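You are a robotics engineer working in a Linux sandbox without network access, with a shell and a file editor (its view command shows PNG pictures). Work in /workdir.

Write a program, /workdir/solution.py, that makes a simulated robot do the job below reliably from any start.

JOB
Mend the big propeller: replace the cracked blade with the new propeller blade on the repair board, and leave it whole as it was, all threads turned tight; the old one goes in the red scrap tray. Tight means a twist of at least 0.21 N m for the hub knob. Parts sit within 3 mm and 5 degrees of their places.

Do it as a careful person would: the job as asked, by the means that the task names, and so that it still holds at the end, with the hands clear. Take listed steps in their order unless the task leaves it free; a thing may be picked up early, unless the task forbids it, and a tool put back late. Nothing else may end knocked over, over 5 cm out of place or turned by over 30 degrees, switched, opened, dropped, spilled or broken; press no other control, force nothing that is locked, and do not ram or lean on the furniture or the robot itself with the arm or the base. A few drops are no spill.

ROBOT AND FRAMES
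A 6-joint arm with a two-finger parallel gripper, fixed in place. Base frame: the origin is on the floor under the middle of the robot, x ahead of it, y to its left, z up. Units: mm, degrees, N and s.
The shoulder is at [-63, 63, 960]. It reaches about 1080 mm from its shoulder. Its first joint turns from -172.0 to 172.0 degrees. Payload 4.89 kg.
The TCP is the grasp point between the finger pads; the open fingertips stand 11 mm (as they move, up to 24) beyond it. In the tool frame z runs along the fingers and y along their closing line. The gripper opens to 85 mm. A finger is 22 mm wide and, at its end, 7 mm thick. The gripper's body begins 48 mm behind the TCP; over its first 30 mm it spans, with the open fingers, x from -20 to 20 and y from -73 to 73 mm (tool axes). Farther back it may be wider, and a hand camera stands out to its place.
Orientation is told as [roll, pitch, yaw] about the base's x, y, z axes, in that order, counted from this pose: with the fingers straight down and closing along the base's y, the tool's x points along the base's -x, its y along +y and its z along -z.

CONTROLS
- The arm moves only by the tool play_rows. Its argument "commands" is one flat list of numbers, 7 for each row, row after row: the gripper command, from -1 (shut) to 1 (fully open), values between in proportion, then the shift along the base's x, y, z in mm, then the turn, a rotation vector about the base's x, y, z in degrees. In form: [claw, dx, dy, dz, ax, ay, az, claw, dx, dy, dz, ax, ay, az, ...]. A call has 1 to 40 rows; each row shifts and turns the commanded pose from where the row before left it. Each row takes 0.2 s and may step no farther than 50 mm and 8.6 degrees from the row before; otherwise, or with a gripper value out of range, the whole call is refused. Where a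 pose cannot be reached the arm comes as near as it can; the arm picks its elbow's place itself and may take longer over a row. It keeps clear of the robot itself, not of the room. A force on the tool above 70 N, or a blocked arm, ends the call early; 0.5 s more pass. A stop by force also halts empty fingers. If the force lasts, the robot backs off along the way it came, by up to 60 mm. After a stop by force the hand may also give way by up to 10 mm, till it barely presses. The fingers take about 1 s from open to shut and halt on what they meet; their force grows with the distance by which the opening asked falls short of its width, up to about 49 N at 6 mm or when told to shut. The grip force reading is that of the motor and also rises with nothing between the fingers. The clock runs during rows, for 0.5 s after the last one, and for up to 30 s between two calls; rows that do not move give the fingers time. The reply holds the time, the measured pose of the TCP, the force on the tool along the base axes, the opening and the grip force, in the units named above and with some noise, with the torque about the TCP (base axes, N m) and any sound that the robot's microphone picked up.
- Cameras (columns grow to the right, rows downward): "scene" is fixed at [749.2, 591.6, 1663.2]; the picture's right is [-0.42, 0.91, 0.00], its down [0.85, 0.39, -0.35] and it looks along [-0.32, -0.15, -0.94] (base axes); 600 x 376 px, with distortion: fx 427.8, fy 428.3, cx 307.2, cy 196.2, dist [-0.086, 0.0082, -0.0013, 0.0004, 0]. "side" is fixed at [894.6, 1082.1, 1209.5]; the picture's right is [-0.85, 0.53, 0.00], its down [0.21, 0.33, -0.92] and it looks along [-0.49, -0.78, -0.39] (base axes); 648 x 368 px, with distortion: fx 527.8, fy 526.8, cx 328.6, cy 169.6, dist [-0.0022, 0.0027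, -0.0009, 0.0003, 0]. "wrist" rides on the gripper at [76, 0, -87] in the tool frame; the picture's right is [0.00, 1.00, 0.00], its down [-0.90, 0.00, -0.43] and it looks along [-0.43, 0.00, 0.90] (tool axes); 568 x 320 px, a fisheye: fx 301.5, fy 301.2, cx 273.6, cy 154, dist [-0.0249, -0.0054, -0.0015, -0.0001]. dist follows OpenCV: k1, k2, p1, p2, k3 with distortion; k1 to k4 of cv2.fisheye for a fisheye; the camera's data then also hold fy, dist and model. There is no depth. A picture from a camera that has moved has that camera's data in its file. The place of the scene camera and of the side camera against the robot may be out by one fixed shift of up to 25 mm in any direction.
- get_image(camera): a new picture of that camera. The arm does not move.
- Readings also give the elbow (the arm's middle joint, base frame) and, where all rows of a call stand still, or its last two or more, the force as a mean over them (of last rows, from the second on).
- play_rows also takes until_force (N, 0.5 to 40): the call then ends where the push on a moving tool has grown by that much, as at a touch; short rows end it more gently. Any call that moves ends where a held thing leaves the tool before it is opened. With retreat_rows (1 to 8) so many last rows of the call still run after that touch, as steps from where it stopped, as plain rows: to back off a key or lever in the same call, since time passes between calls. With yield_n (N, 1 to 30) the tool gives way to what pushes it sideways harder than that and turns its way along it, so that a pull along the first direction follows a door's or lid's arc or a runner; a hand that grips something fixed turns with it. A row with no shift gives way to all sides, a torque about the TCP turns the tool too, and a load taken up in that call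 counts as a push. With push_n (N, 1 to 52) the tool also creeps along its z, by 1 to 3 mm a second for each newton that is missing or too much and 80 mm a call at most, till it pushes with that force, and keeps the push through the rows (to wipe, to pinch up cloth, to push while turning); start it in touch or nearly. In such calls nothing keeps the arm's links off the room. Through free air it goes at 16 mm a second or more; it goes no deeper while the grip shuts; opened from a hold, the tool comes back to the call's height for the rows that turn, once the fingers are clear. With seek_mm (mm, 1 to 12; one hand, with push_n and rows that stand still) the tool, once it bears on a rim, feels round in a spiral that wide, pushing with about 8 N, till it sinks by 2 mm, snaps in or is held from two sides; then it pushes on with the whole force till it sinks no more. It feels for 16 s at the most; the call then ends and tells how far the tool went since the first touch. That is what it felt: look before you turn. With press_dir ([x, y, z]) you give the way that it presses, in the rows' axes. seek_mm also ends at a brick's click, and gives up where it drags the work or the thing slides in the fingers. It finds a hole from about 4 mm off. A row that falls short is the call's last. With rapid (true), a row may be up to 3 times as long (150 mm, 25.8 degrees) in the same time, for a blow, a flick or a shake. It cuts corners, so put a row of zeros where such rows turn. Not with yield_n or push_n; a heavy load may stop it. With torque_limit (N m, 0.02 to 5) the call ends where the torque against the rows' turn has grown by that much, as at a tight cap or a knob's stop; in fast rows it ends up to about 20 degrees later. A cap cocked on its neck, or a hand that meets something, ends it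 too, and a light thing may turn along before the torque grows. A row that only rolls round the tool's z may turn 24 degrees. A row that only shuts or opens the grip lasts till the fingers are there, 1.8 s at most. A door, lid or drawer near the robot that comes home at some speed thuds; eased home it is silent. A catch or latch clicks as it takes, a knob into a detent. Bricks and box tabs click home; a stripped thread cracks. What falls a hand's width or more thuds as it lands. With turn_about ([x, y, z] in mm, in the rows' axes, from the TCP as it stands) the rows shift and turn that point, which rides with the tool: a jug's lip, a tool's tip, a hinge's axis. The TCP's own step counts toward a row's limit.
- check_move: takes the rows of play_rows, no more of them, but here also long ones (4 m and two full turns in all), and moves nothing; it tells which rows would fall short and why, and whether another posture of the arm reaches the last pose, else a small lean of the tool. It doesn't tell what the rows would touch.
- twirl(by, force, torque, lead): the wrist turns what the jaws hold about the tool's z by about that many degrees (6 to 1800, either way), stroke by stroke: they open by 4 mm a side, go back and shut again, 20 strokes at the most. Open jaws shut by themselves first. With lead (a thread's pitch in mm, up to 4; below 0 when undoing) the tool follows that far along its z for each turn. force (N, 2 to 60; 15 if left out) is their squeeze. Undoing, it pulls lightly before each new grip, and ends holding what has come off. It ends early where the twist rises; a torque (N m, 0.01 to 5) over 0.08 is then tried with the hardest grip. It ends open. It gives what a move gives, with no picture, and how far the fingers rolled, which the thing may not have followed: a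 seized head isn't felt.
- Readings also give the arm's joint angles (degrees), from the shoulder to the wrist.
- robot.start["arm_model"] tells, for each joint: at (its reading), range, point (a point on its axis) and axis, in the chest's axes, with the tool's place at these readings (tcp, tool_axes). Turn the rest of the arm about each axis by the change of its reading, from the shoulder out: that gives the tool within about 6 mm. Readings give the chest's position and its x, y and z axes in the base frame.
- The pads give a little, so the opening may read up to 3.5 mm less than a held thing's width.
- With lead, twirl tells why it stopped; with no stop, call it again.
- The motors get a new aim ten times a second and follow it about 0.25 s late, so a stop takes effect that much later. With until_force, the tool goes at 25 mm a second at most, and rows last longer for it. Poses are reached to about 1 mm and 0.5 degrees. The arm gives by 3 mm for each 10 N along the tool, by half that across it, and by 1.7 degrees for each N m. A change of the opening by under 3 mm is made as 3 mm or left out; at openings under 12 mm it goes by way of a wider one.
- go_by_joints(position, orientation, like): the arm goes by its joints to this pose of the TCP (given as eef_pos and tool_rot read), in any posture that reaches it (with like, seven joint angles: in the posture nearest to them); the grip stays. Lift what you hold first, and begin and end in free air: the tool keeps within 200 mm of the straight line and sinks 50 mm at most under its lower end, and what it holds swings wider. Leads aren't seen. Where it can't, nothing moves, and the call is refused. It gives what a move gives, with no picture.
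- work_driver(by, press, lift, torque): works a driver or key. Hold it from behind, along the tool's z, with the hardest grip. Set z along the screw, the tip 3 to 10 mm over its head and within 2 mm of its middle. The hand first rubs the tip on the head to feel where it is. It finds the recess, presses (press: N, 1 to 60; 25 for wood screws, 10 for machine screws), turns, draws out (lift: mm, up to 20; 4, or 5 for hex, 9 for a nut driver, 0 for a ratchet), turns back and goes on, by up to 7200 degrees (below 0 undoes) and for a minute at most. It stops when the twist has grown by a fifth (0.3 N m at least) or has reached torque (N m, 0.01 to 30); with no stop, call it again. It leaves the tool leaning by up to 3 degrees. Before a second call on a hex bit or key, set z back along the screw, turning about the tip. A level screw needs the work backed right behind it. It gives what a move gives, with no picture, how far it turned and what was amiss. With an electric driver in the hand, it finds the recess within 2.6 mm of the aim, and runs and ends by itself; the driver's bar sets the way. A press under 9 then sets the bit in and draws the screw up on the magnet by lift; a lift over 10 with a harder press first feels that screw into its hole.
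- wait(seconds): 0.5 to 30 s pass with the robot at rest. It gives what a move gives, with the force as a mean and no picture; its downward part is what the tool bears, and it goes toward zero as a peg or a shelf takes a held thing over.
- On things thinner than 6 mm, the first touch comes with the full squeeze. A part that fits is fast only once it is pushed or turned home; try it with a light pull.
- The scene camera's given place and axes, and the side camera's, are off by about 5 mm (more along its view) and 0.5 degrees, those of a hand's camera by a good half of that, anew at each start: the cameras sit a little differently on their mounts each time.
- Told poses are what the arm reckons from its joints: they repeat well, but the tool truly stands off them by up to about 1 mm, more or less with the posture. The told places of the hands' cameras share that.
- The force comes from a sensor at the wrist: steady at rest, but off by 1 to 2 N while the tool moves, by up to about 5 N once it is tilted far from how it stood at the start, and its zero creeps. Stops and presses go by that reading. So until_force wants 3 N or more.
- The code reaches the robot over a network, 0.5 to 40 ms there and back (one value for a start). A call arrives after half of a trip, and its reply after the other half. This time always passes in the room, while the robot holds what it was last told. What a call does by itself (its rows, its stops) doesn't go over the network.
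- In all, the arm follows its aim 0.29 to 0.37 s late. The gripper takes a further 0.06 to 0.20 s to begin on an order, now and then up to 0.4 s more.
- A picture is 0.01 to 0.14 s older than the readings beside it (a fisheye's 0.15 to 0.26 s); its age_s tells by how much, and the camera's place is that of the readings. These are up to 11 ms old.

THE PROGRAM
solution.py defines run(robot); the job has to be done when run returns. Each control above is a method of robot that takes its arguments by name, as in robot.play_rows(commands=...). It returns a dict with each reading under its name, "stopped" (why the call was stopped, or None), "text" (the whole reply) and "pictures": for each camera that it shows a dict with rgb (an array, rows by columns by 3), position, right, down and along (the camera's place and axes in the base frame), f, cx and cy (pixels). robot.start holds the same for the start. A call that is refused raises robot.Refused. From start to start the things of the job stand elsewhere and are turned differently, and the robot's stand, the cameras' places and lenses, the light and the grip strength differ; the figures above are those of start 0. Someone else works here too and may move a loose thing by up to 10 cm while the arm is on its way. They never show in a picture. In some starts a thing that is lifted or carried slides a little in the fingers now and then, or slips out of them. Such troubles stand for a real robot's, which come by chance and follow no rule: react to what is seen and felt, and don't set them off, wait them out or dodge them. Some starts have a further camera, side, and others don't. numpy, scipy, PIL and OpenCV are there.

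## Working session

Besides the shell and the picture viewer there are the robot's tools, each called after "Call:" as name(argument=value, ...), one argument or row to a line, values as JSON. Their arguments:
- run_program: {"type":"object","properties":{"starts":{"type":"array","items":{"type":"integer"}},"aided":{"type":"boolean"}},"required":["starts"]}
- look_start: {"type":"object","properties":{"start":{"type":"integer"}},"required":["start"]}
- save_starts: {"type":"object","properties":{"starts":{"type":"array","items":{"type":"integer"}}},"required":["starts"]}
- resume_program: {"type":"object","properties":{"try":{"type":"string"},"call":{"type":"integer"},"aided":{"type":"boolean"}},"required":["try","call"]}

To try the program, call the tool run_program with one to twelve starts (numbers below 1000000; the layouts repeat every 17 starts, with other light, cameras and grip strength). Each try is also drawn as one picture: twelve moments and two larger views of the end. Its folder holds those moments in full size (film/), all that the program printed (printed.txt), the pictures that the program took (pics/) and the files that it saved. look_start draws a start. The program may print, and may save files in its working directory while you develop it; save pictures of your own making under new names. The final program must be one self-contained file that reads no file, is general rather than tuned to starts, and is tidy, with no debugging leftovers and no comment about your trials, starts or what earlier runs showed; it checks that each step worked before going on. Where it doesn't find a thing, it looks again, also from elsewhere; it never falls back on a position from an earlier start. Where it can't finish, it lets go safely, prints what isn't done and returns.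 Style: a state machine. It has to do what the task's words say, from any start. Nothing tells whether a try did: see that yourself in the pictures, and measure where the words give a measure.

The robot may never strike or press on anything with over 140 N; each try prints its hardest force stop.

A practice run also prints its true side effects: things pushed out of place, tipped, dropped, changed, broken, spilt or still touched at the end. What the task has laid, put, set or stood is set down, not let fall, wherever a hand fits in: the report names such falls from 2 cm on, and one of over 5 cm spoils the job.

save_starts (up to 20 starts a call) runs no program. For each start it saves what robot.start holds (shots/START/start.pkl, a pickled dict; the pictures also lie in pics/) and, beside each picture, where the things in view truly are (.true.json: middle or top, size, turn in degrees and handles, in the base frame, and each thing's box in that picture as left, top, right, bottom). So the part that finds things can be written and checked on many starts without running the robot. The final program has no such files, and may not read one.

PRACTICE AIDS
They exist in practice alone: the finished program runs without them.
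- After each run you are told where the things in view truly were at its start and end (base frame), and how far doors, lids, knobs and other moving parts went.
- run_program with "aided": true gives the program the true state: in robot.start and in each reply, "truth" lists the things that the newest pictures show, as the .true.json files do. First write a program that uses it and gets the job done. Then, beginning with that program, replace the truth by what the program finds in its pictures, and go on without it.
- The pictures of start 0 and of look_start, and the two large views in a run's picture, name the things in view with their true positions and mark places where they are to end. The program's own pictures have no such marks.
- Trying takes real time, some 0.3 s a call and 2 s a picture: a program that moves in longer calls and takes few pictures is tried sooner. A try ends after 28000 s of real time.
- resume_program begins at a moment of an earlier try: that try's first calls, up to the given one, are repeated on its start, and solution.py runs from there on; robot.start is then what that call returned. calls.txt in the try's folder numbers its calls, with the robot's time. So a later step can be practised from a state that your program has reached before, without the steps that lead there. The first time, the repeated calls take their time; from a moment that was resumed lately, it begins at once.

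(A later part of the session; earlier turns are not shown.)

```bash
cd /workdir && cat lg.sh && ls runs/046_start1734 && grep -n "" runs/046_start1734/calls.txt | sed -n 1,5p | cut -c1-300; ls runs/046_start1734/pics | wc -l
```

```text
#!/bin/bash
# lg.sh run [from call] [lines]
awk -v n="#${2:-0} " 'n=="#0 "||index($0,n){f=1} f' runs/$1/log.txt | grep -v "hub True\|== \|spot\|inspect tray\|marks" | sed 's/np.float64//g; s/there was no room for the fingers round the/noroom/' | cut -c8-150 | head -${3:-20}
calls.txt
film
film.png
pics
printed.txt
solution.py
1:1 1.5 s play_rows
2:2 1.7 s check_move
3:3 5.3 s play_rows
4:4 6.3 s play_rows
5:5 6.4 s get_image
148
```

```bash
cd /workdir && sed -n 420,860p solution.py
```

```text
    """
    points = origins[:, None] + shape.points @ axes.transpose(0, 2, 1)
    total = 0.0
    for view, mask in sights:
        rows, columns = view.index(points)
        total += ((2 * view.colours[rows, columns, shape.colours] - 1) * mask[rows, columns]) @ shape.weights
    return total / len(sights)


def polish(sights, shape, pose, spread):
    """The pose near the given one at which the colours fit best, and how well they do."""
    random, spread = np.random.default_rng(0), np.array(spread, float)
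    pivot = shape.points.mean(0)
    for _ in range(9):
        steps = random.normal(size=(250, 6)) * spread
        axes = pose.R @ turn(steps[:, 3:])
        scores = likeness(sights, shape, pose.out(pivot + steps[:, :3]) - axes @ pivot, axes)
        best = np.argsort(-scores)[:20]
        pose = pose.moved(*pivot).moved(*steps[best].mean(0)).moved(*-pivot)
        spread = 0.4 * spread + 0.6 * steps[best].std(0)
    return float(scores[best].mean()), pose


def blobs(view, mask, shape, z):
    """The pixels that lie best within patches of the shape's leading colour."""
    size = 2 * int(shape.spot * view.focus[0] / max(abs(view.pose.p[2] - z), 60) / 2.6) + 1
    patch = cv2.GaussianBlur(view.colours[..., shape.colours[0]] * mask, (0, 0), max(size / 3, 1))
    peaks = (patch >= cv2.dilate(patch, np.ones((size + 2, size + 2)))) & (patch > 0.3)
    rows, columns = np.nonzero(peaks)
    found = []
    for i in np.argsort(-patch[rows, columns]):
        pixel = np.array([columns[i], rows[i]], float)
        if len(found) < 60 and all(np.abs(pixel - other).max() > size for other in found):
            found.append(pixel)
    return np.array(found)


def spot(sights, shape, heights, spread, near=None, radius=np.inf, count=5):
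    """Likely poses of the shape in the sights, the best first, each with its likeness."""
    seeds = [view.on_plane(pixels, z) for view, mask in sights
             for pixels in [blobs(view, mask, shape, np.mean(heights))] if len(pixels) for z in heights]
    seeds = np.vstack(seeds + [np.zeros((0, 3))])
    if near is not None:
        seeds = seeds[np.linalg.norm(seeds[:, :2] - near[:2], axis=1) < radius]
    if not len(seeds):
        return []
    origins, axes, scores = [], [], []
    for yaw, anchor in product(shape.yaws, shape.anchors):
        R = turn([0, 0, yaw])
        origins.append(seeds - R @ anchor)
        axes.append(np.broadcast_to(R, (len(seeds), 3, 3)))
        scores.append(likeness(sights, shape, origins[-1], axes[-1]))
    origins, axes, scores = np.vstack(origins), np.vstack(axes), np.concatenate(scores)
    found = []
    while len(found) < count and scores.max() > 0:
        i = scores.argmax()
        found.append(polish(sights, shape, Pose(origins[i], axes[i]), spread))
        scores[np.linalg.norm(origins - origins[i], axis=1) < 25] = 0
    return sorted(found, key=lambda item: -item[0])


def crack_marks(view, pose):
    """The share of a blade's face that thin bright lines take up."""
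    xs, ys = np.meshgrid(np.arange(40, 125, 0.7), np.arange(-9, 9.1, 0.7))
    face = view.sample("either", view.project(pose.out(np.dstack([xs, ys, 0.3 * ys + 1 - xs / 50]))))
    ridges = cv2.morphologyEx(face, cv2.MORPH_TOPHAT, np.ones((9, 9), np.uint8))
    return float(np.mean(ridges > 35))


def shows_hole(view, pose):
    """Whether that face of the knob which looks towards the camera has the threaded hole."""
    z = 7.5 * np.sign(pose.into(view.pose.p)[2])
    middle, ring = (view.sample("either", view.project(pose.out(points))[None])
                    for points in (grid(range(-2, 3), range(-2, 3), z), circle(0, z, 8, 16)))
    return middle.min() < 0.55 * np.median(ring)


# ---------------------------------------------------------------- measuring things by their edges

def find_edges(view, pose, edges, span):
    """For the model's edge points: the nearby picture edge, its normal and a weight."""
    found = [(np.zeros((0, 3)), np.zeros((0, 2)), np.zeros((0, 2)), np.zeros(0))]
    for channel, points, tangents in edges(pose.into(view.pose.p)):
        seen = view.open[view.index(pose.out(points))] > 0
        if not seen.any():
            continue
        points, tangents = points[seen], tangents[seen]
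        pixels = view.project(pose.out(points))
        along = view.project(pose.out(points + 0.1 * tangents)) - pixels
        along /= np.linalg.norm(along, axis=1)[:, None] + 1e-12
        normals = np.c_[along[:, 1], -along[:, 0]]
        steps = np.arange(-span - 1, span + 1.01, 0.5)
        line = pixels[:, None] + normals[:, None] * steps[:, None]
        profile = np.mean([view.sample(channel, line + k * along[:, None]) for k in (-0.8, 0, 0.8)], 0)
        slope = profile[:, :-2] - profile[:, 2:]
        if channel == "either":
            slope = np.abs(slope)
        before, here, after, steps = slope[:, :-2], slope[:, 1:-1], slope[:, 2:], steps[2:-2]
        peak = (here >= before) & (here >= after)
        pick = np.argmax(np.where(peak, here * np.exp(-0.5 * (steps / span) ** 2), -1), 1)
        a, b, c, peak = (m[np.arange(len(pick)), pick] for m in (before, here, after, peak))
        offset = steps[pick] + 0.25 * np.clip((a - c) / np.minimum(a - 2 * b + c, -1e-6), -1, 1)
        found.append((points, pixels + normals * offset[:, None], normals, peak * ramp(b, 2, 10)))
    return [np.concatenate(column) for column in zip(*found)]


def adjust(views, edges, pose, spread, spans=(8, 5, 3, 2, 2), mount=None):
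    """Fit a shape's pose to the views, and with mount given also the hand camera's mounting.

    spread: how far x, y, z, roll, pitch and yaw may be off. Returns the share of the model's
    edge points that a picture edge bears out, the pose and the mounting.
    """
    calibrate = mount is not None
    scale = np.r_[spread, [4, 4, 6, 0.4, 0.4, 0.4] if calibrate else []] + 1e-6
    x = np.r_[np.zeros(6), mount if calibrate else []] / scale

    def state(x):
        values = x * scale
        return pose.moved(*values[:6]), [v.told.moved(*values[6:]) if calibrate else v.pose for v in views]

    def misses(x):
        thing, cameras = state(x)
        return np.concatenate([((view.project(thing.out(points), camera) - pixels) * normals).sum(1)
                               for view, camera, (points, pixels, normals, _) in zip(views, cameras, found)])

    for span in spans:
        thing, cameras = state(x)
        for view, camera in zip(views, cameras):
            view.pose = camera
        found = [find_edges(view, thing, edges, span) for view in views]
        strength = np.concatenate([item[3] for item in found])
        if len(strength) < 12:
            return 0.0, pose, mount
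        miss = misses(x)
        slopes = np.stack([(misses(x + d) - miss) * 1e3 for d in 1e-3 * np.eye(len(x))], 1)
        step = np.zeros(len(x))
        for i in range(6):
            weights = strength / (1 + ((miss + slopes @ step) / max(0.4, span / 4 * (1 - i / 8))) ** 2)
            weighted = slopes.T * weights
            step = np.linalg.solve(weighted @ slopes + np.eye(len(x)), -weighted @ miss - x)
        x = x + step
    return float(np.mean(strength * (np.abs(misses(x)) < 1))), state(x)[0], (x * scale)[6:]


# ---------------------------------------------------------------- the arm

class Arm:
    """Moves the hand's frame and keeps track of the commanded pose."""

    def __init__(self, robot):
        self.robot, self.claw, self.load = robot, 1.0, None
        self.gains = np.ones(3)     # for the colours of the hand's camera
        self.shortfalls = 0         # how many goals on end were out of reach
        self.take(robot.start)

    def take(self, reply):
        """Start from a reply after which the commanded pose is not known."""
        self.reply, self.readings, self.still = reply, 1, False
        self.aim = self.pose

    @property
    def pose(self):
        return Pose(self.reply["eef_pos"], euler(self.reply["tool_rot"]))

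    @property
    def gap(self):
        return self.reply["finger_gap"]

    def wrist_zero(self, pose):
        """The hand's yaw at which the last joint stands in the middle of its range."""
        now = self.pose.p
        swing = np.degrees(np.arctan2(pose.p[1], pose.p[0]) - np.arctan2(now[1], now[0]))
        return self.reply["joint angles"][0] + wrap(swing)

    def can_turn_to(self, pose):
        return abs(wrap(pose.yaw - self.wrist_zero(pose))) < 163

    def path(self, goal, step, swing=7.5):
        """Poses from the commanded one to goal. An upright hand turns the way that the last joint allows."""
        steps = max(1, np.linalg.norm(goal.p - self.aim.p) / step)
        if max(self.aim.tilt, goal.tilt) > 70:
            count = 1 + int(np.ceil(max(steps, (self.aim.inverse() @ goal).rotation / swing)))
            return [between(self.aim, goal, share) for share in np.linspace(0, 1, count)]
        joints, zero = self.reply["joint angles"], self.wrist_zero(goal)
        start, end = self.aim.angles, goal.angles
        start[2] = joints[0] - joints[-1] + wrap(start[2] - joints[0] + joints[-1])
        end[2] = start[2] + wrap(end[2] - start[2])
        if abs(end[2] - zero) > 168 and abs(end[2] - start[2]) > 5:
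            end[2] = zero + wrap(end[2] - zero)
        count = 1 + int(np.ceil(max(steps, np.abs(end - start).sum() / swing)))
        return [Pose(p, euler(angles))
                for p, angles in zip(np.linspace(self.aim.p, goal.p, count), np.linspace(start, end, count))]

    def rows_to(self, goal, step):
        poses = self.path(goal, step)
        return [[self.claw, *(b.p - a.p), *Rotation.from_matrix(b.R @ a.R.T).as_rotvec(degrees=True)]
                for a, b in zip(poses, poses[1:])]

    def reaches(self, goal):
        """Whether the arm can go to goal, with a little to spare. A long search in vain is broken off."""
        beyond = Pose(goal.p + 4 * outwards(goal), goal.R)
        commands = [float(number) for row in self.rows_to(beyond, 50)[:40] for number in row]
        short = "would fall short" in self.robot.check_move(commands=commands)
        self.shortfalls = self.shortfalls + 1 if short else 0
        if self.shortfalls > 150:
            self.shortfalls = 0
            raise Setback("the arm does not reach there")
        return not short

    def play(self, rows, **options):
        for i in range(0, len(rows), 40):
            commands = [float(number) for row in rows[i:i + 40] for number in row]
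            self.reply = self.robot.play_rows(commands=commands, **options)
            if self.reply["stopped"]:
                break
        why = self.reply["stopped"] or ""
        if "left the tool" in why or (self.load and self.gap < 4):
            self.load = None
            self.take(self.reply)
            raise Setback("the part slipped out of the fingers")
        return why

    def move(self, goal, step=40, touch=None):
        """Go straight to goal. With touch, stop at so many N and tell whether that happened."""
        start = self.aim
        why = self.play(self.rows_to(goal, step), **({"until_force": touch} if touch else {}))
        self.still = False
        if why and touch and "as much as was asked" in why:
            way = goal.p - start.p
            self.aim = between(start, goal, (self.pose.p - start.p) @ way / max(way @ way, 1e-9))
            return True
        miss = goal.inverse() @ self.pose
        if why or np.linalg.norm(miss.p) > 8 or miss.rotation > 5:
            self.take(self.reply)
            raise Setback("the arm did not get to its goal " + why)
        self.aim = goal
        if np.linalg.norm(self.reply["wrist_force"]) < 2.5:
            self.readings += 1
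            self.aim = between(goal, self.pose, 1 / min(self.readings, 8))
        return False

    def hold(self, rows=2, **options):
        self.play([[self.claw, 0, 0, 0, 0, 0, 0]] * rows, **options)
        self.still = True

    def open(self, gap):
        self.claw, self.load = min(2 * gap / 85 - 1, 1.0), None
        self.hold(4)

    def grip(self, *widths):
        """Shut the fingers and tell whether they hold something within these widths.

        A thing that may turn between the jaws has two widths, and the hand gives way to it.
        """
        self.claw = -1.0
        if np.ptp(widths):
            self.hold(6, yield_n=8)
            self.take(self.reply)
        else:
            self.hold(5)
        self.load = self.gap if min(widths) - 3.5 < self.gap < max(widths) + 2 else None
        return self.load is not None

    def twirl(self, **options):
        self.take(self.robot.twirl(**options))
        self.claw, self.load = 2 * self.gap / 85 - 1, None
        return self.reply["stopped"] or ""

    def look(self, mount):
        if not self.still:
            self.hold()
        picture = self.robot.get_image(camera="wrist")["pictures"]["wrist"]
        return View(picture, mount, self.pose, self.gap, self.gains)


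# ---------------------------------------------------------------- the job

TRAVEL_Z = 58           # the empty hand travels so high over the hub's frame
LEAN = ([-42, -28], [42, 52])   # the least and the most roll and pitch of the hand near the board
PARKING = {KNOB: (40, 140), YOKE: (-30, 140), BLADE: (-40, 80)}   # along and before the hub's line
EDGE = 175              # the board's front edge lies so far before the hub's line
PITCH = 1.0             # of the knob's thread
TIGHT = 0.32            # the twist that the knob is tightened with
SWING = 1.4             # a blade's middle may lie so far off the hub's line
TRIES = 14              # for each state
LOOKOUTS = [(0, 130, 200, False), (-150, 130, 130, False), (150, 130, 130, False),
            (-40, -20, 100, True), (140, -20, 100, True), (-220, -20, 100, True), (0, 260, 200, False)]


class Mender:
    """The state machine. Each state is a method that returns the name of the next state."""

    def __init__(self, robot):
        self.robot, self.arm = robot, Arm(robot)
        self.visits = Counter()     # how often each state was entered
        self.snags = Counter()      # how often the fingers met something on their way round a part
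        self.mount = np.zeros(6)    # correction of the hand camera's told pose
        self.hub = None
        self.front = 1              # the sign of the hub's y towards the robot
        self.places = {}            # where each thing was last seen or put
        self.mounted = set()        # the parts known to sit in their seats on the hub
        self.parked = {}            # the free place that was chosen for each part laid aside
        self.fixed = []             # further blocks to keep clear of
        self.survey_view = None     # the board from above, for finding bare places
        self.close_ups = []         # the views of the thing that was inspected last
        self.held, self.grip = None, None   # the held part's name and its pose in the hand

    def run(self):
        state = "survey"
        while state != "done":
            self.visits[state] += 1
            if self.visits[state] > TRIES:
                return self.give_up(state)
            try:
                state = getattr(self, state)()
            except (Setback, self.robot.Refused) as why:
                print(f"{state}: {why}")
                self.regain()

    def regain(self):
        """After a setback: lay down what is still held and lift the hand clear."""
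        for lay_down in (self.lay_aside, self.lay_aside, self.lower_here, None):
            try:
                if self.arm.load and lay_down:
                    lay_down()
                if self.held:
                    self.places[self.held], self.held = self.arm.pose @ self.grip, None
                if self.hub is not None:
                    self.arm.open(max(self.arm.gap + 4, 20))
                    self.rise()
                return
            except (Setback, self.robot.Refused) as why:
                print(f"clearing the hand: {why}")

    def give_up(self, state):
        self.regain()
        print(f"Not done: the job stopped at '{state.replace('_', ' ')}'; this and all later steps are left.")

    # ------------------------------------------------------------ states

    def survey(self):
        """Find the propeller, tell its blades apart, calibrate the camera and find the rest."""
        self.set_hub(self.find_propeller())
        self.balance_colours()
        self.calibrate()
        self.mounted, self.fixed = {"knob", "yoke", "cracked blade", "sound blade"}, []
        self.places = {name: self.seat(name) for name in self.mounted}
        self.survey_view = self.overview(0)
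        for name in ("tray", "new blade"):
            self.search(name, self.survey_view) or self.locate(name)
        spare = self.places["new blade"]
        if spare.p[2] - self.board > 11:
            self.fixed = [(spare, *box) for box in BLADE_RESTS]
        return "unscrew_knob"

    def unscrew_knob(self):
        if not self.knob_on_stud():
            return "park_knob"
        self.measure_hub(hub_edges, 30)
        self.go_round_knob()
        for _ in range(7):
            why = self.arm.twirl(by=-1800, force=15, lead=-PITCH)
            if "come off" in why and self.arm.grip(KNOB.width):
                self.take_over("knob", Pose([0, 0, KNOB.depth - finger_reach(KNOB.width)]))
                self.arm.move(self.arm.aim.raised(8), 4)
                self.lay_aside()
                return "park_knob"
            if why:
                break
            self.centre_on_hub()
        raise Setback("the knob did not come off" + (why and ": " + why))

    def park_knob(self):
        return "park_yoke" if self.park("knob") else "park_knob"

    def park_yoke(self):
        return "scrap_blade" if self.park("yoke") else "park_yoke"

    def scrap_blade(self):
        self.locate("tray")
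        if "cracked blade" in self.mounted:
            self.measure_hub(plate_edges(9), 76)
        else:
            self.locate("cracked blade")
            if self.in_tray():
                return "fit_blade"
        if not self.fetch("cracked blade", 20):
            return "scrap_blade"
        for _ in range(3):
            goal = self.place_in_tray()
            self.carry(goal)
            if not self.still_there("tray"):
                self.locate("tray")
            elif self.set_down(goal):
                return "scrap_blade"
        raise Setback("the blade did not go into the tray")

    def fit_blade(self):
        if self.seated("new blade"):
            return "fit_yoke" if self.droops() else "turn_blade_over"
        if self.places["new blade"].tilt > 120:
            return "turn_blade_over"
        covered = np.linalg.norm(self.places["new blade"].p - self.seat("new blade").p) < 45
        if not (covered or self.measure_hub(plate_edges(40), 70)):
            raise Setback("the hub's pins are not to be seen")
        if self.fetch("new blade"):
            self.insert(PINS_Z - PLATE_Z)
        return "fit_blade"

    def turn_blade_over(self):
        """Lay the new blade with its root over the board's front edge, and roll it over there."""
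        self.locate("new blade")
        if self.fetch("new blade", 20):
            blocks, column = self.blocks(), np.vstack([BLADE.shell + z * UP for z in (0, 20, 40, 60)])
            places = [self.facing_board(x, EDGE + 8, BOARD_Z + 6) for x in range(-270, 271, 10)]
            goal = max(places, key=lambda place: distance_to(blocks, place.out(column)))
            self.carry(goal)
            if not self.set_down(goal):
                raise Setback("the blade did not come to rest at the board's edge")
            self.roll_over(self.locate("new blade"))
        return "fit_blade"

    def fit_yoke(self):
        if self.seated("yoke"):
            return "fit_knob"
        self.measure_hub(plate_edges(9), 76)
        if self.fetch("yoke"):
            self.insert(STUD_Z + YOKE.half[2])
        return "fit_yoke"

    def fit_knob(self):
        if self.knob_on_stud():
            return "screw_knob_down"
        if not self.measure_hub(yoke_edges, 30) and not self.seated("yoke"):
            return "fit_yoke"
        if not self.fetch("knob"):
            return "fit_knob"
        on_stud = self.hub.moved(z=STUD_Z + KNOB.half[2])
        self.carry(on_stud, 7)
        self.measure_grip()
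        if np.abs(self.grip.p[:2]).max() > 2:
```

View /workdir/runs/046_start1734/film.png

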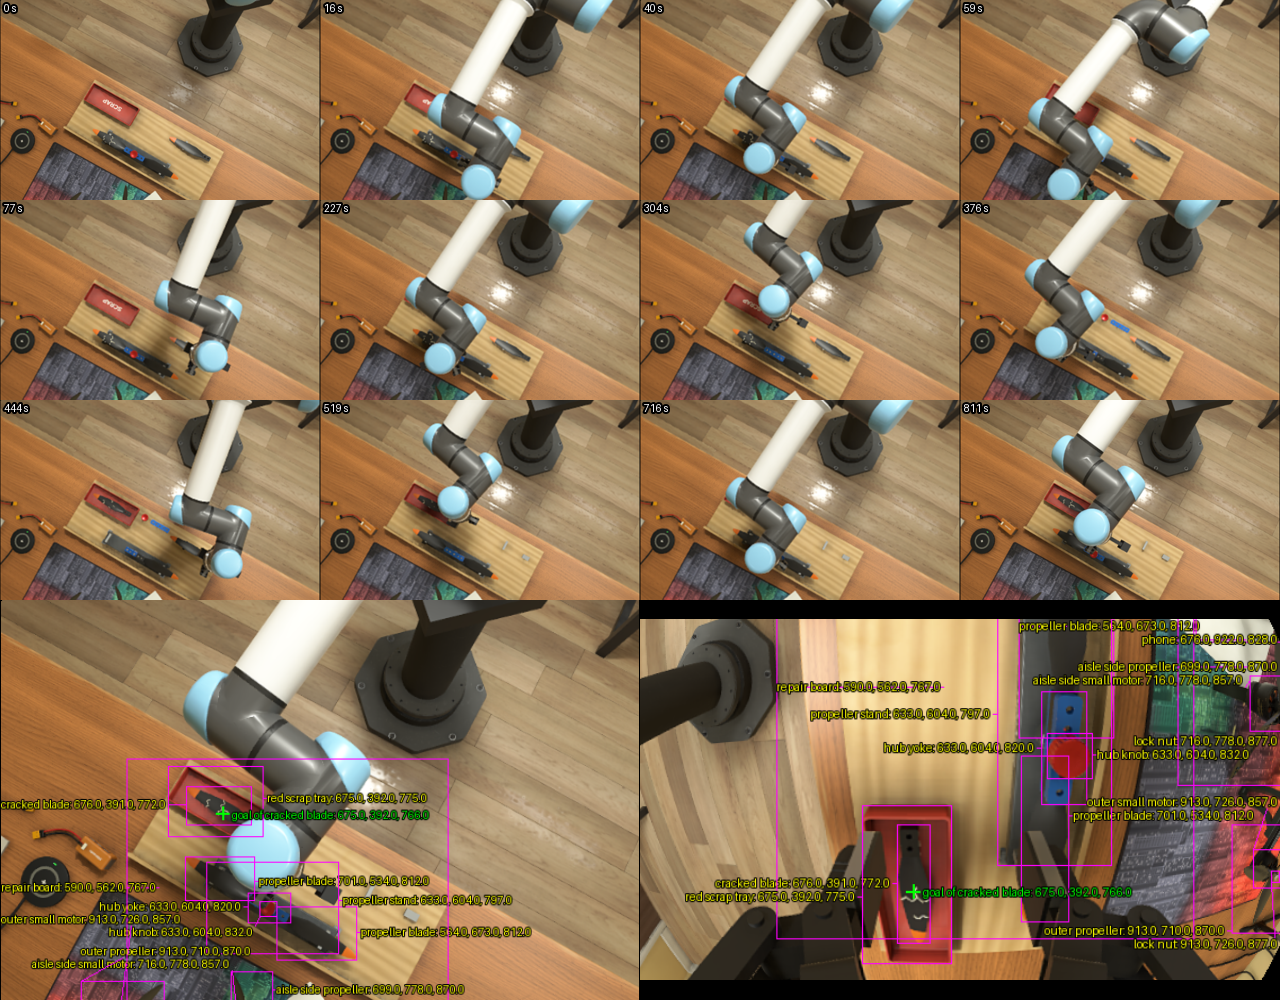

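```bash
cd /workdir && sed -n 860,1240p solution.py
```

```text
        if np.abs(self.grip.p[:2]).max() > 2:
            raise Setback("the knob sits off the middle of the fingers")
        self.arm.move(self.hand_for(on_stud.raised(5)), 5)
        if not self.arm.move(self.hand_for(on_stud.raised(-6)), 1, touch=5):
            raise Setback("the knob did not meet the stud")
        self.arm.twirl(by=900, force=15, lead=PITCH, torque=TIGHT)
        self.held, self.places["knob"] = None, on_stud.raised(-2.5)
        return "screw_knob_down"

    def screw_knob_down(self):
        if self.arm.pose.p[2] > self.over_knob(0, 9).p[2]:
            if not self.knob_on_stud():
                return "fit_knob"
            self.go_round_knob()
        for _ in range(4):
            self.centre_on_hub()
            why = self.arm.twirl(by=900, force=15, lead=PITCH, torque=TIGHT)
            if why:
                break
        self.arm.open(42)
        if not self.knob_on_stud():
            return "fit_knob"
        stiff, rise = "torque" in why, self.knob_top() - self.hub.p[2] - KNOB_TOP_Z
        if stiff and rise < 1.2:
            return "tighten_knob"
        print(f"screw_knob_down: the knob stands {rise:.1f} mm high and is {'stiff' if stiff else 'loose'}")
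        return "unscrew_knob" if stiff or rise > 5 else "screw_knob_down"

    def tighten_knob(self):
        """A jolt between the jaws can end a stroke early, so the twist has to be reached thrice more."""
        self.go_round_knob()
        ends = [self.arm.twirl(by=200, force=15, lead=PITCH, torque=TIGHT) for _ in range(3)]
        self.arm.open(42)
        return "check" if all("torque" in why for why in ends) else "screw_knob_down"

    def check(self):
        self.measure_hub(hub_edges, 30)
        swing = max(abs(self.blade_swing(name)) for name in ("new blade", "sound blade"))
        if swing > SWING and self.visits["straighten_blades"] < 4:
            return "straighten_blades"
        self.locate("tray")
        self.locate("cracked blade")
        if not self.in_tray():
            return "scrap_blade"
        self.look_from(self.hub.moved(y=80 * self.front, z=140))
        print("The propeller is mended." if swing < 3 else "Not done: a blade stays out of line.")
        return "done"

    def straighten_blades(self):
        """Ease the knob and bring the blades into line. The knob is tightened again in any case."""
        self.go_round_knob()
        self.arm.twirl(by=-120, force=30, lead=-PITCH)
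        for name in ("new blade", "sound blade"):
            try:
                self.straighten(name)
            except Setback as why:
                print(f"straighten_blades: {why}")
                self.regain()
        return "screw_knob_down"

    # ------------------------------------------------------------ where things are

    @property
    def board(self):
        return self.hub.p[2] + BOARD_Z

    def seat(self, name):
        return self.hub @ SEATS[name]

    def seated(self, name, height=0):
        """Look for the part and tell whether it is in its seat, or at most so much higher."""
        pose = self.locate(name)
        miss = self.seat(name).inverse() @ (pose if name == "knob" else face_up(pose))
        miss.p[2] -= np.clip(miss.p[2], -1.5, height)
        if np.linalg.norm(miss.p) < 2 and (miss.tilt < 10 if name == "knob" else miss.rotation < 4):
            self.mounted.add(name)
        return name in self.mounted

    def knob_on_stud(self):
        return self.seated("knob", 8)

    def droops(self):
        """Whether the new blade, just inspected in its seat, bends down. Upside down it does not."""
        seat = self.seat("new blade")
        pose = adjust(self.close_ups, wing_edges, seat, [1, 0.5, 0.3, 1, 2, 2], (12, 8, 5, 3, 2))[1]
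        return seat.into(pose.out(WING[-1]))[:, 2].mean() < -3.2

    def in_work_area(self, pose):
        """Whether the pose is on or by the board. What lies farther off belongs to other work."""
        x, y, z = self.hub.into(pose.p)
        return abs(x) < 400 and -120 < y * self.front < EDGE + 50 and z > BOARD_Z - 25

    def place_in_tray(self):
        tray = self.places["tray"]
        return level(tray.p, tray.yaw).moved(-BLADE.middle[0], 0, 10)

    def in_tray(self):
        points = self.places["tray"].into(self.places["cracked blade"].out(np.vstack(BLADE.solids)))
        return bool((np.abs(points[:, :2]) < [107, 40]).all() and points[:, 2].max() < 27)

    def blocks(self, but=None):
        """All that stands on the board, as boxes."""
        wall = sorted([-46 * self.front, -55 * self.front])
        blocks = [(self.hub, *box) for box in STAND] + self.fixed
        blocks.append((self.hub, [-300, wall[0], BOARD_Z], [300, wall[1], BOARD_Z + 22]))
        for name, pose in self.places.items():
            if name != but:
                blocks += [(pose, *box) for box in (TRAY_BOXES if name == "tray" else SHAPES[name].boxes)]
        return blocks

    def sights(self, views, name):
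        """The views, without the pixels of known things that look like the one named."""
        alike = {"knob": ["tray"], "tray": ["knob"], "yoke": []}.get(
            name, [other for other in SHAPES if SHAPES[other] is BLADE and other != name])
        solids = [self.places[other].out(solid) for other in alike if other in self.places
                  for solid in SHAPES[other].solids]
        if name == "yoke":
            solids.append(self.hub.out(slab(-40, 40, 17, PLATE_Z - 5, PLATE_Z, 1)))
        return [(view, view.without(solids)) for view in views]

    # ------------------------------------------------------------ looking

    def look(self):
        """A picture from the hand, in which a held part does not count."""
        view = self.arm.look(self.mount)
        if self.held:
            part = view.hand @ self.grip
            view.open = view.without([part.out(solid) for solid in SHAPES[self.held].solids])
        return view

    def look_from(self, hand):
        """A picture from this pose of the hand, or from as near to it as the arm reaches."""
        self.rise()
        for shortfall in (0, 12, 25, 45, 70, 100, 150):
            nearer = Pose(hand.p - shortfall * outwards(hand), hand.R)
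            if self.arm.reaches(nearer):
                self.travel(nearer)
                break
        return self.look()

    def facing_board(self, x, y, z):
        """A hand pose over the hub's frame (y towards the robot) with the camera on the robot's side."""
        return self.hub.moved(x, y * self.front, z, yaw=-90 * self.front)

    def overview(self, number):
        x, y, z, lengthwise = LOOKOUTS[number]
        if not self.held and self.arm.gap < 80:
            self.rise()
            self.arm.open(85)
        if lengthwise:
            return self.look_from(self.reachable(self.hub.moved(x, y * self.front, z), 0))
        return self.look_from(self.facing_board(x, y, z))

    def find_propeller(self):
        """The hub's frame, roughly: from the room's cameras first, then from the hand's."""
        start, heights, pictures = self.arm.pose, np.arange(600, 1001, 20), self.robot.start["pictures"]
        cameras = [name for name in pictures if name != "wrist"]
        self.arm.open(85)
        for attempt in range(6):
            if attempt:
                swing = turn([0, 0, (0, 25, -25, 50, -50, 0)[attempt]])
                self.arm.move(Pose(swing @ start.p + 60 * UP, swing @ start.R))
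                views = [self.arm.look(self.mount)] + [
                    View(self.robot.get_image(camera=name)["pictures"][name]) for name in cameras]
            else:
                views = [View(pictures[name]) for name in cameras]
            found = [item for view in views
                     for item in spot([(view, view.open)], PROPELLER, heights, [4, 4, 10, 0, 0, 2], count=3)]
            for score, rough in sorted(found, key=lambda item: -item[0])[:2]:
                if score < 0.45:
                    break
                self.set_hub(rough)
                views = [self.look_from(self.facing_board(x, 40, 200)) for x in (-70, 70)]
                seen = spot([(view, view.open) for view in views], PROPELLER,
                            rough.p[2] + np.arange(-90, 91, 6), [3, 3, 5, 0, 0, 1.5], rough.p, 130, 2)
                if seen and seen[0][0] > 0.7:
                    return seen[0][1]
        self.hub = None
        raise Setback("the propeller is not to be seen")

    def set_hub(self, pose):
        self.hub = level(pose.p, pose.yaw)
        self.front = 1 if self.hub.into([0, 0, 0])[1] > 0 else -1

    def balance_colours(self):
        """Take the colour cast out of the hand's pictures, by the wood of the board."""
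        view = self.overview(0)
        ground = self.hub.out(grid(range(-60, 61, 5), self.front * np.arange(60, 151, 5), BOARD_Z))
        wood = np.median(view.rgb[view.index(ground)], 0) + 1
        self.arm.gains = np.clip(self.arm.gains * WOOD_TINT * wood[1] / wood, 0.85, 1.18)

    def calibrate(self):
        """Measure the hub and the camera's mounting together, from all round and by one touch."""
        views = [self.look_from(self.facing_board(x, 0, 95)) for x in (-105, 105)]
        _, pose = polish([(view, view.open) for view in views], PROPELLER, self.hub, [3, 3, 6, 0, 0, 1])
        marks = [np.mean([crack_marks(view, pose.moved(yaw=yaw) @ SEATS["new blade"])
                          for view in views if abs(pose.moved(yaw=yaw).into(view.pose.p)[0] - 105) < 60])
                 for yaw in (0, 180)]
        if max(marks) < 0.02 + 2 * min(marks):
            raise Setback("the cracked blade cannot be told from the sound one")
        self.set_hub(pose.moved(yaw=180 * int(np.argmax(marks))))
        self.fit_mount(views, 8, (16, 12, 8, 5, 3, 2))
        views += [self.look_from(self.hub.moved(x, 0, z, yaw=yaw))
                  for x, z, yaw in ((-25, 62, 180), (0, 58, -90 * self.front), (60, 120, 0), (15, 58, 0))]
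        self.fit_mount(views, 8, (24, 18, 12, 8, 5, 3, 2))
        self.hub = self.hub.at_height(self.knob_top() - KNOB_TOP_Z)
        self.fit_mount(views, 0, (10, 6, 4, 3, 2, 2))

    def fit_mount(self, views, height_spread, spans):
        spread = [10, 10, height_spread, 0, 0, 3]
        score, pose, mount = adjust(views, hub_edges, self.hub, spread, spans, self.mount)
        if score < 0.7:
            raise Setback("the hub does not show clearly")
        self.set_hub(pose)
        self.mount = mount

    def knob_top(self):
        """The height of the knob on the hub, felt with shut fingers."""
        seated = self.hub.moved(z=KNOB_TOP_Z + finger_reach(0))
        self.travel(seated.raised(25), 0)
        if not self.arm.move(seated.raised(-22), 2, touch=4):
            raise Setback("the knob is not on the hub")
        self.arm.move(self.arm.aim.raised(-1.2))
        top = self.arm.pose.p[2] - finger_reach(0)
        self.rise()
        return top

    def measure_hub(self, edges, x):
        """Look at the hub from x along it and follow a small shift of the stand."""
        for shift, height in ((0, TRAVEL_Z), (-12, TRAVEL_Z + 20)):
            view = self.look_from(self.hub.moved(x + shift, 0, height))
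            score, pose, _ = adjust([view], edges, self.hub, [2, 2, 0, 0, 0, 0.3])
            if score > 0.65:
                self.hub = pose
                self.places.update({name: self.seat(name) for name in self.mounted - {"knob"}})
                return True
        return False

    def blade_swing(self, name):
        """How far the middle of a mounted blade lies off the hub's line."""
        seat = self.seat(name)
        if self.arm.gap < 45:
            self.rise()
            self.arm.open(50)
        for x in (105, 85):
            view = self.look_from(self.reachable(seat.moved(x).at_height(self.hub.p[2] + TRAVEL_Z), 0))
            score, pose, _ = adjust([view], wing_edges, seat, [1, 0.2, 0.2, 0, 0, 2], (12, 8, 5, 3, 2))
            if score > 0.45:
                return seat.into(pose.out(BLADE.middle))[1]
        raise Setback(f"the {name} does not show on the hub")

    def locate(self, name):
        """Measure a thing's pose: where it was last, or else wherever it can be spotted."""
        last = self.places.pop(name, None)
        self.mounted.discard(name)
        if last is not None and self.inspect(name, last):
            return self.places[name]
        for number in range(len(LOOKOUTS)):
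            if self.search(name, self.overview(number)):
                return self.places[name]
        raise Setback(f"the {name} is not to be found")

    def candidates(self, name, views, near, radius):
        shape = SHAPES[name]
        heights = self.board + np.array([15] if shape is TRAY else [-5, 6, 16, 28, 40, 52, 64])
        spread = [5, 5, 0, 0, 0, 3] if shape is TRAY else [4, 3, 4, 0, 5, 3]
        found = spot(self.sights(views, name), shape, heights, spread, near, radius)
        return [pose for score, pose in found if score > 0.25]

    def search(self, name, view):
        """Inspect what looks like the thing in an overview; tell whether it was found."""
        guesses = self.candidates(name, [view], self.hub.out([0, 70 * self.front, 0]), 400)
        return any(self.inspect(name, guess) for guess in list(filter(self.in_work_area, guesses))[:2])

    def inspect(self, name, guess):
        """Look at a thing closely from two sides; note its pose if it is there."""
        shape = SHAPES[name]
        guess = self.canonical(name, guess)
        middle = level(guess.out([60 if shape is BLADE else 0, 0, 0]), guess.yaw)
        middle = middle.at_height(self.hub.p[2] + TRAVEL_Z)
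        if shape is TRAY:
            spread, views = [6, 6, 1, 0, 0, 3], [self.look_from(self.reachable(middle.moved(z=25), 0))]
        else:
            side = self.hub.moved(yaw=-90 * self.front).yaw
            across = min((middle.moved(yaw=yaw) for yaw in (90, -90)), key=lambda p: abs(wrap(p.yaw - side)))
            spread = [4, 4, 4, 8, 4, 4]
            views = [self.look_from(self.reachable(across, 5)), self.look_from(self.reachable(middle, 0))]
        self.close_ups, sights, fits = views, self.sights(views, name), []
        for start in [guess] + self.candidates(name, views, middle.p, 160 if shape is BLADE else 70)[:3]:
            for attitude in self.attitudes(name, start):
                score, pose, _ = adjust(views, shape.edges, attitude, spread)
                colours = likeness(sights, shape, pose.p[None], pose.R[None])[0]
                fits.append((score if colours > 0.15 and self.in_work_area(pose) else 0, pose))
        score, pose = max(fits, key=lambda fit: fit[0])
        if score < 0.45 or (name == "new blade" and crack_marks(views[0], pose) > 0.03):
            return False
        pose = self.canonical(name, pose)
        if pose.tilt < 12:
            flat = level(pose.p, pose.yaw)
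            flat_score, flat, _ = adjust(views, shape.edges, flat, [2, 2, 2, 0, 0, 2], (4, 3, 2))
            pose = flat if flat_score > score - 0.1 else pose
        self.places[name] = self.knob_way_up(pose, views[0]) if name == "knob" else pose
        return True

    def knob_way_up(self, pose, view):
        """The knob's pose with z towards its top, told by the hole in its underside."""
        if pose.tilt > 55:
            axis = level(pose.p, pose.moved(pitch=90).yaw).at_height(self.hub.p[2] + TRAVEL_Z)
            hand = max((axis.moved(yaw=yaw).moved(-70) for yaw in (0, 180)),
                       key=lambda end: (self.arm.can_turn_to(end), self.hub.into(end.p)[1] * self.front))
            self.arm.open(70)
            view = self.look_from(hand)
            pose = adjust([view], knob_edges, pose, [2, 2, 1, 0, 0, 0])[1]
        return pose.moved(roll=180) if shows_hole(view, pose) == (pose.into(view.pose.p)[2] > 0) else pose

    def still_there(self, name):
        """From where the hand is: tell whether a thing lies where it was seen, and follow a small shift."""
        shape = SHAPES[name]
        spread = [2, 2, 0, 0, 0, 0 if shape is KNOB else 2]
        score, pose, _ = adjust([self.look()], shape.edges, self.places[name], spread)
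        if score > 0.45:
            self.places[name] = pose
        return score > 0.25

    def reachable(self, hand, ahead):
        """The hand pose, or its opposite if the wrist cannot turn to it, moved so far ahead."""
        return (hand if self.arm.can_turn_to(hand) else hand.moved(yaw=180)).moved(ahead)

    @staticmethod
    def attitudes(name, pose):
        """The ways in which a thing may lie at this pose."""
        if name == "knob":
            slants = [(0, 0), *product(range(0, 180, 30), [90]), *product(range(0, 360, 90), [35])]
            return [level(pose.p, yaw).moved(pitch=pitch) for yaw, pitch in slants]
        rolls = {"tray": [0], "yoke": [0, 45, -45, 90]}.get(name, [0, 35, -35, 180])
        return [pose.moved(roll=roll) for roll in rolls]

    def canonical(self, name, pose):
        """Of the poses that look the same, the one most like the hub's.

        A yoke on its side is taken to have rolled away from the stand. A slanted knob has its y level.
        """
        away = self.hub.R[:, 1] * np.sign(self.hub.into(pose.p)[1])
        if name in ("yoke", "knob") and pose.R[:, 2] @ (UP + 0.5 * away) < 0:
            pose = pose.moved(roll=180)
        if name == "knob" and pose.tilt > 12:
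            return pose.moved(yaw=np.degrees(np.arctan2(pose.R[2, 1], pose.R[2, 0])))
        yaws = {"knob": range(0, 360, 2), "yoke": (0, 180), "tray": (0, 180)}.get(name, (0,))
        return max((pose.moved(yaw=yaw) for yaw in yaws), key=lambda p: p.R[:, 0] @ self.hub.R[:, 0])

    def measure_grip(self):
        """See how a part that is held the plain way sits in the fingers now."""
        if not self.plain_grip(20):
            return
        shape, view = SHAPES[self.held], self.arm.look(self.mount)
        edges = root_edges if shape is BLADE else shape.edges
        spread = {YOKE: [2, 0.5, 2, 0, 3, 0.3], KNOB: [1.5, 0.5, 1.5, 0, 0, 0],
                  BLADE: [1, 0.5, 0.7, 0, 2, 0]}[shape]
        score, pose, _ = adjust([view], edges, view.hand @ self.grip, spread, (6, 4, 3, 2))
        if score > 0.5:
            self.grip = view.hand.inverse() @ pose

    # ------------------------------------------------------------ moving the hand

    def above(self, hand):
        """The hand drawn back along its fingers to the height for travelling."""
        return hand.moved(z=max(self.hub.p[2] + TRAVEL_Z - hand.p[2], 0) / hand.R[2, 2])

    def rise(self):
        if self.arm.aim.p[2] < self.hub.p[2] + TRAVEL_Z - 1:
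            self.arm.move(self.above(self.arm.aim), 20)

    def travel(self, goal, gap=None):
        """Go clear over everything to above goal, with the fingers opened to gap."""
        self.rise()
        if gap is not None:
            self.arm.open(gap)
        goal = self.above(goal)
        if self.arm.aim.p[2] > goal.p[2] + 150:
            self.arm.move(goal.raised(100))
        self.arm.move(goal, 20 if self.held else 40)
```

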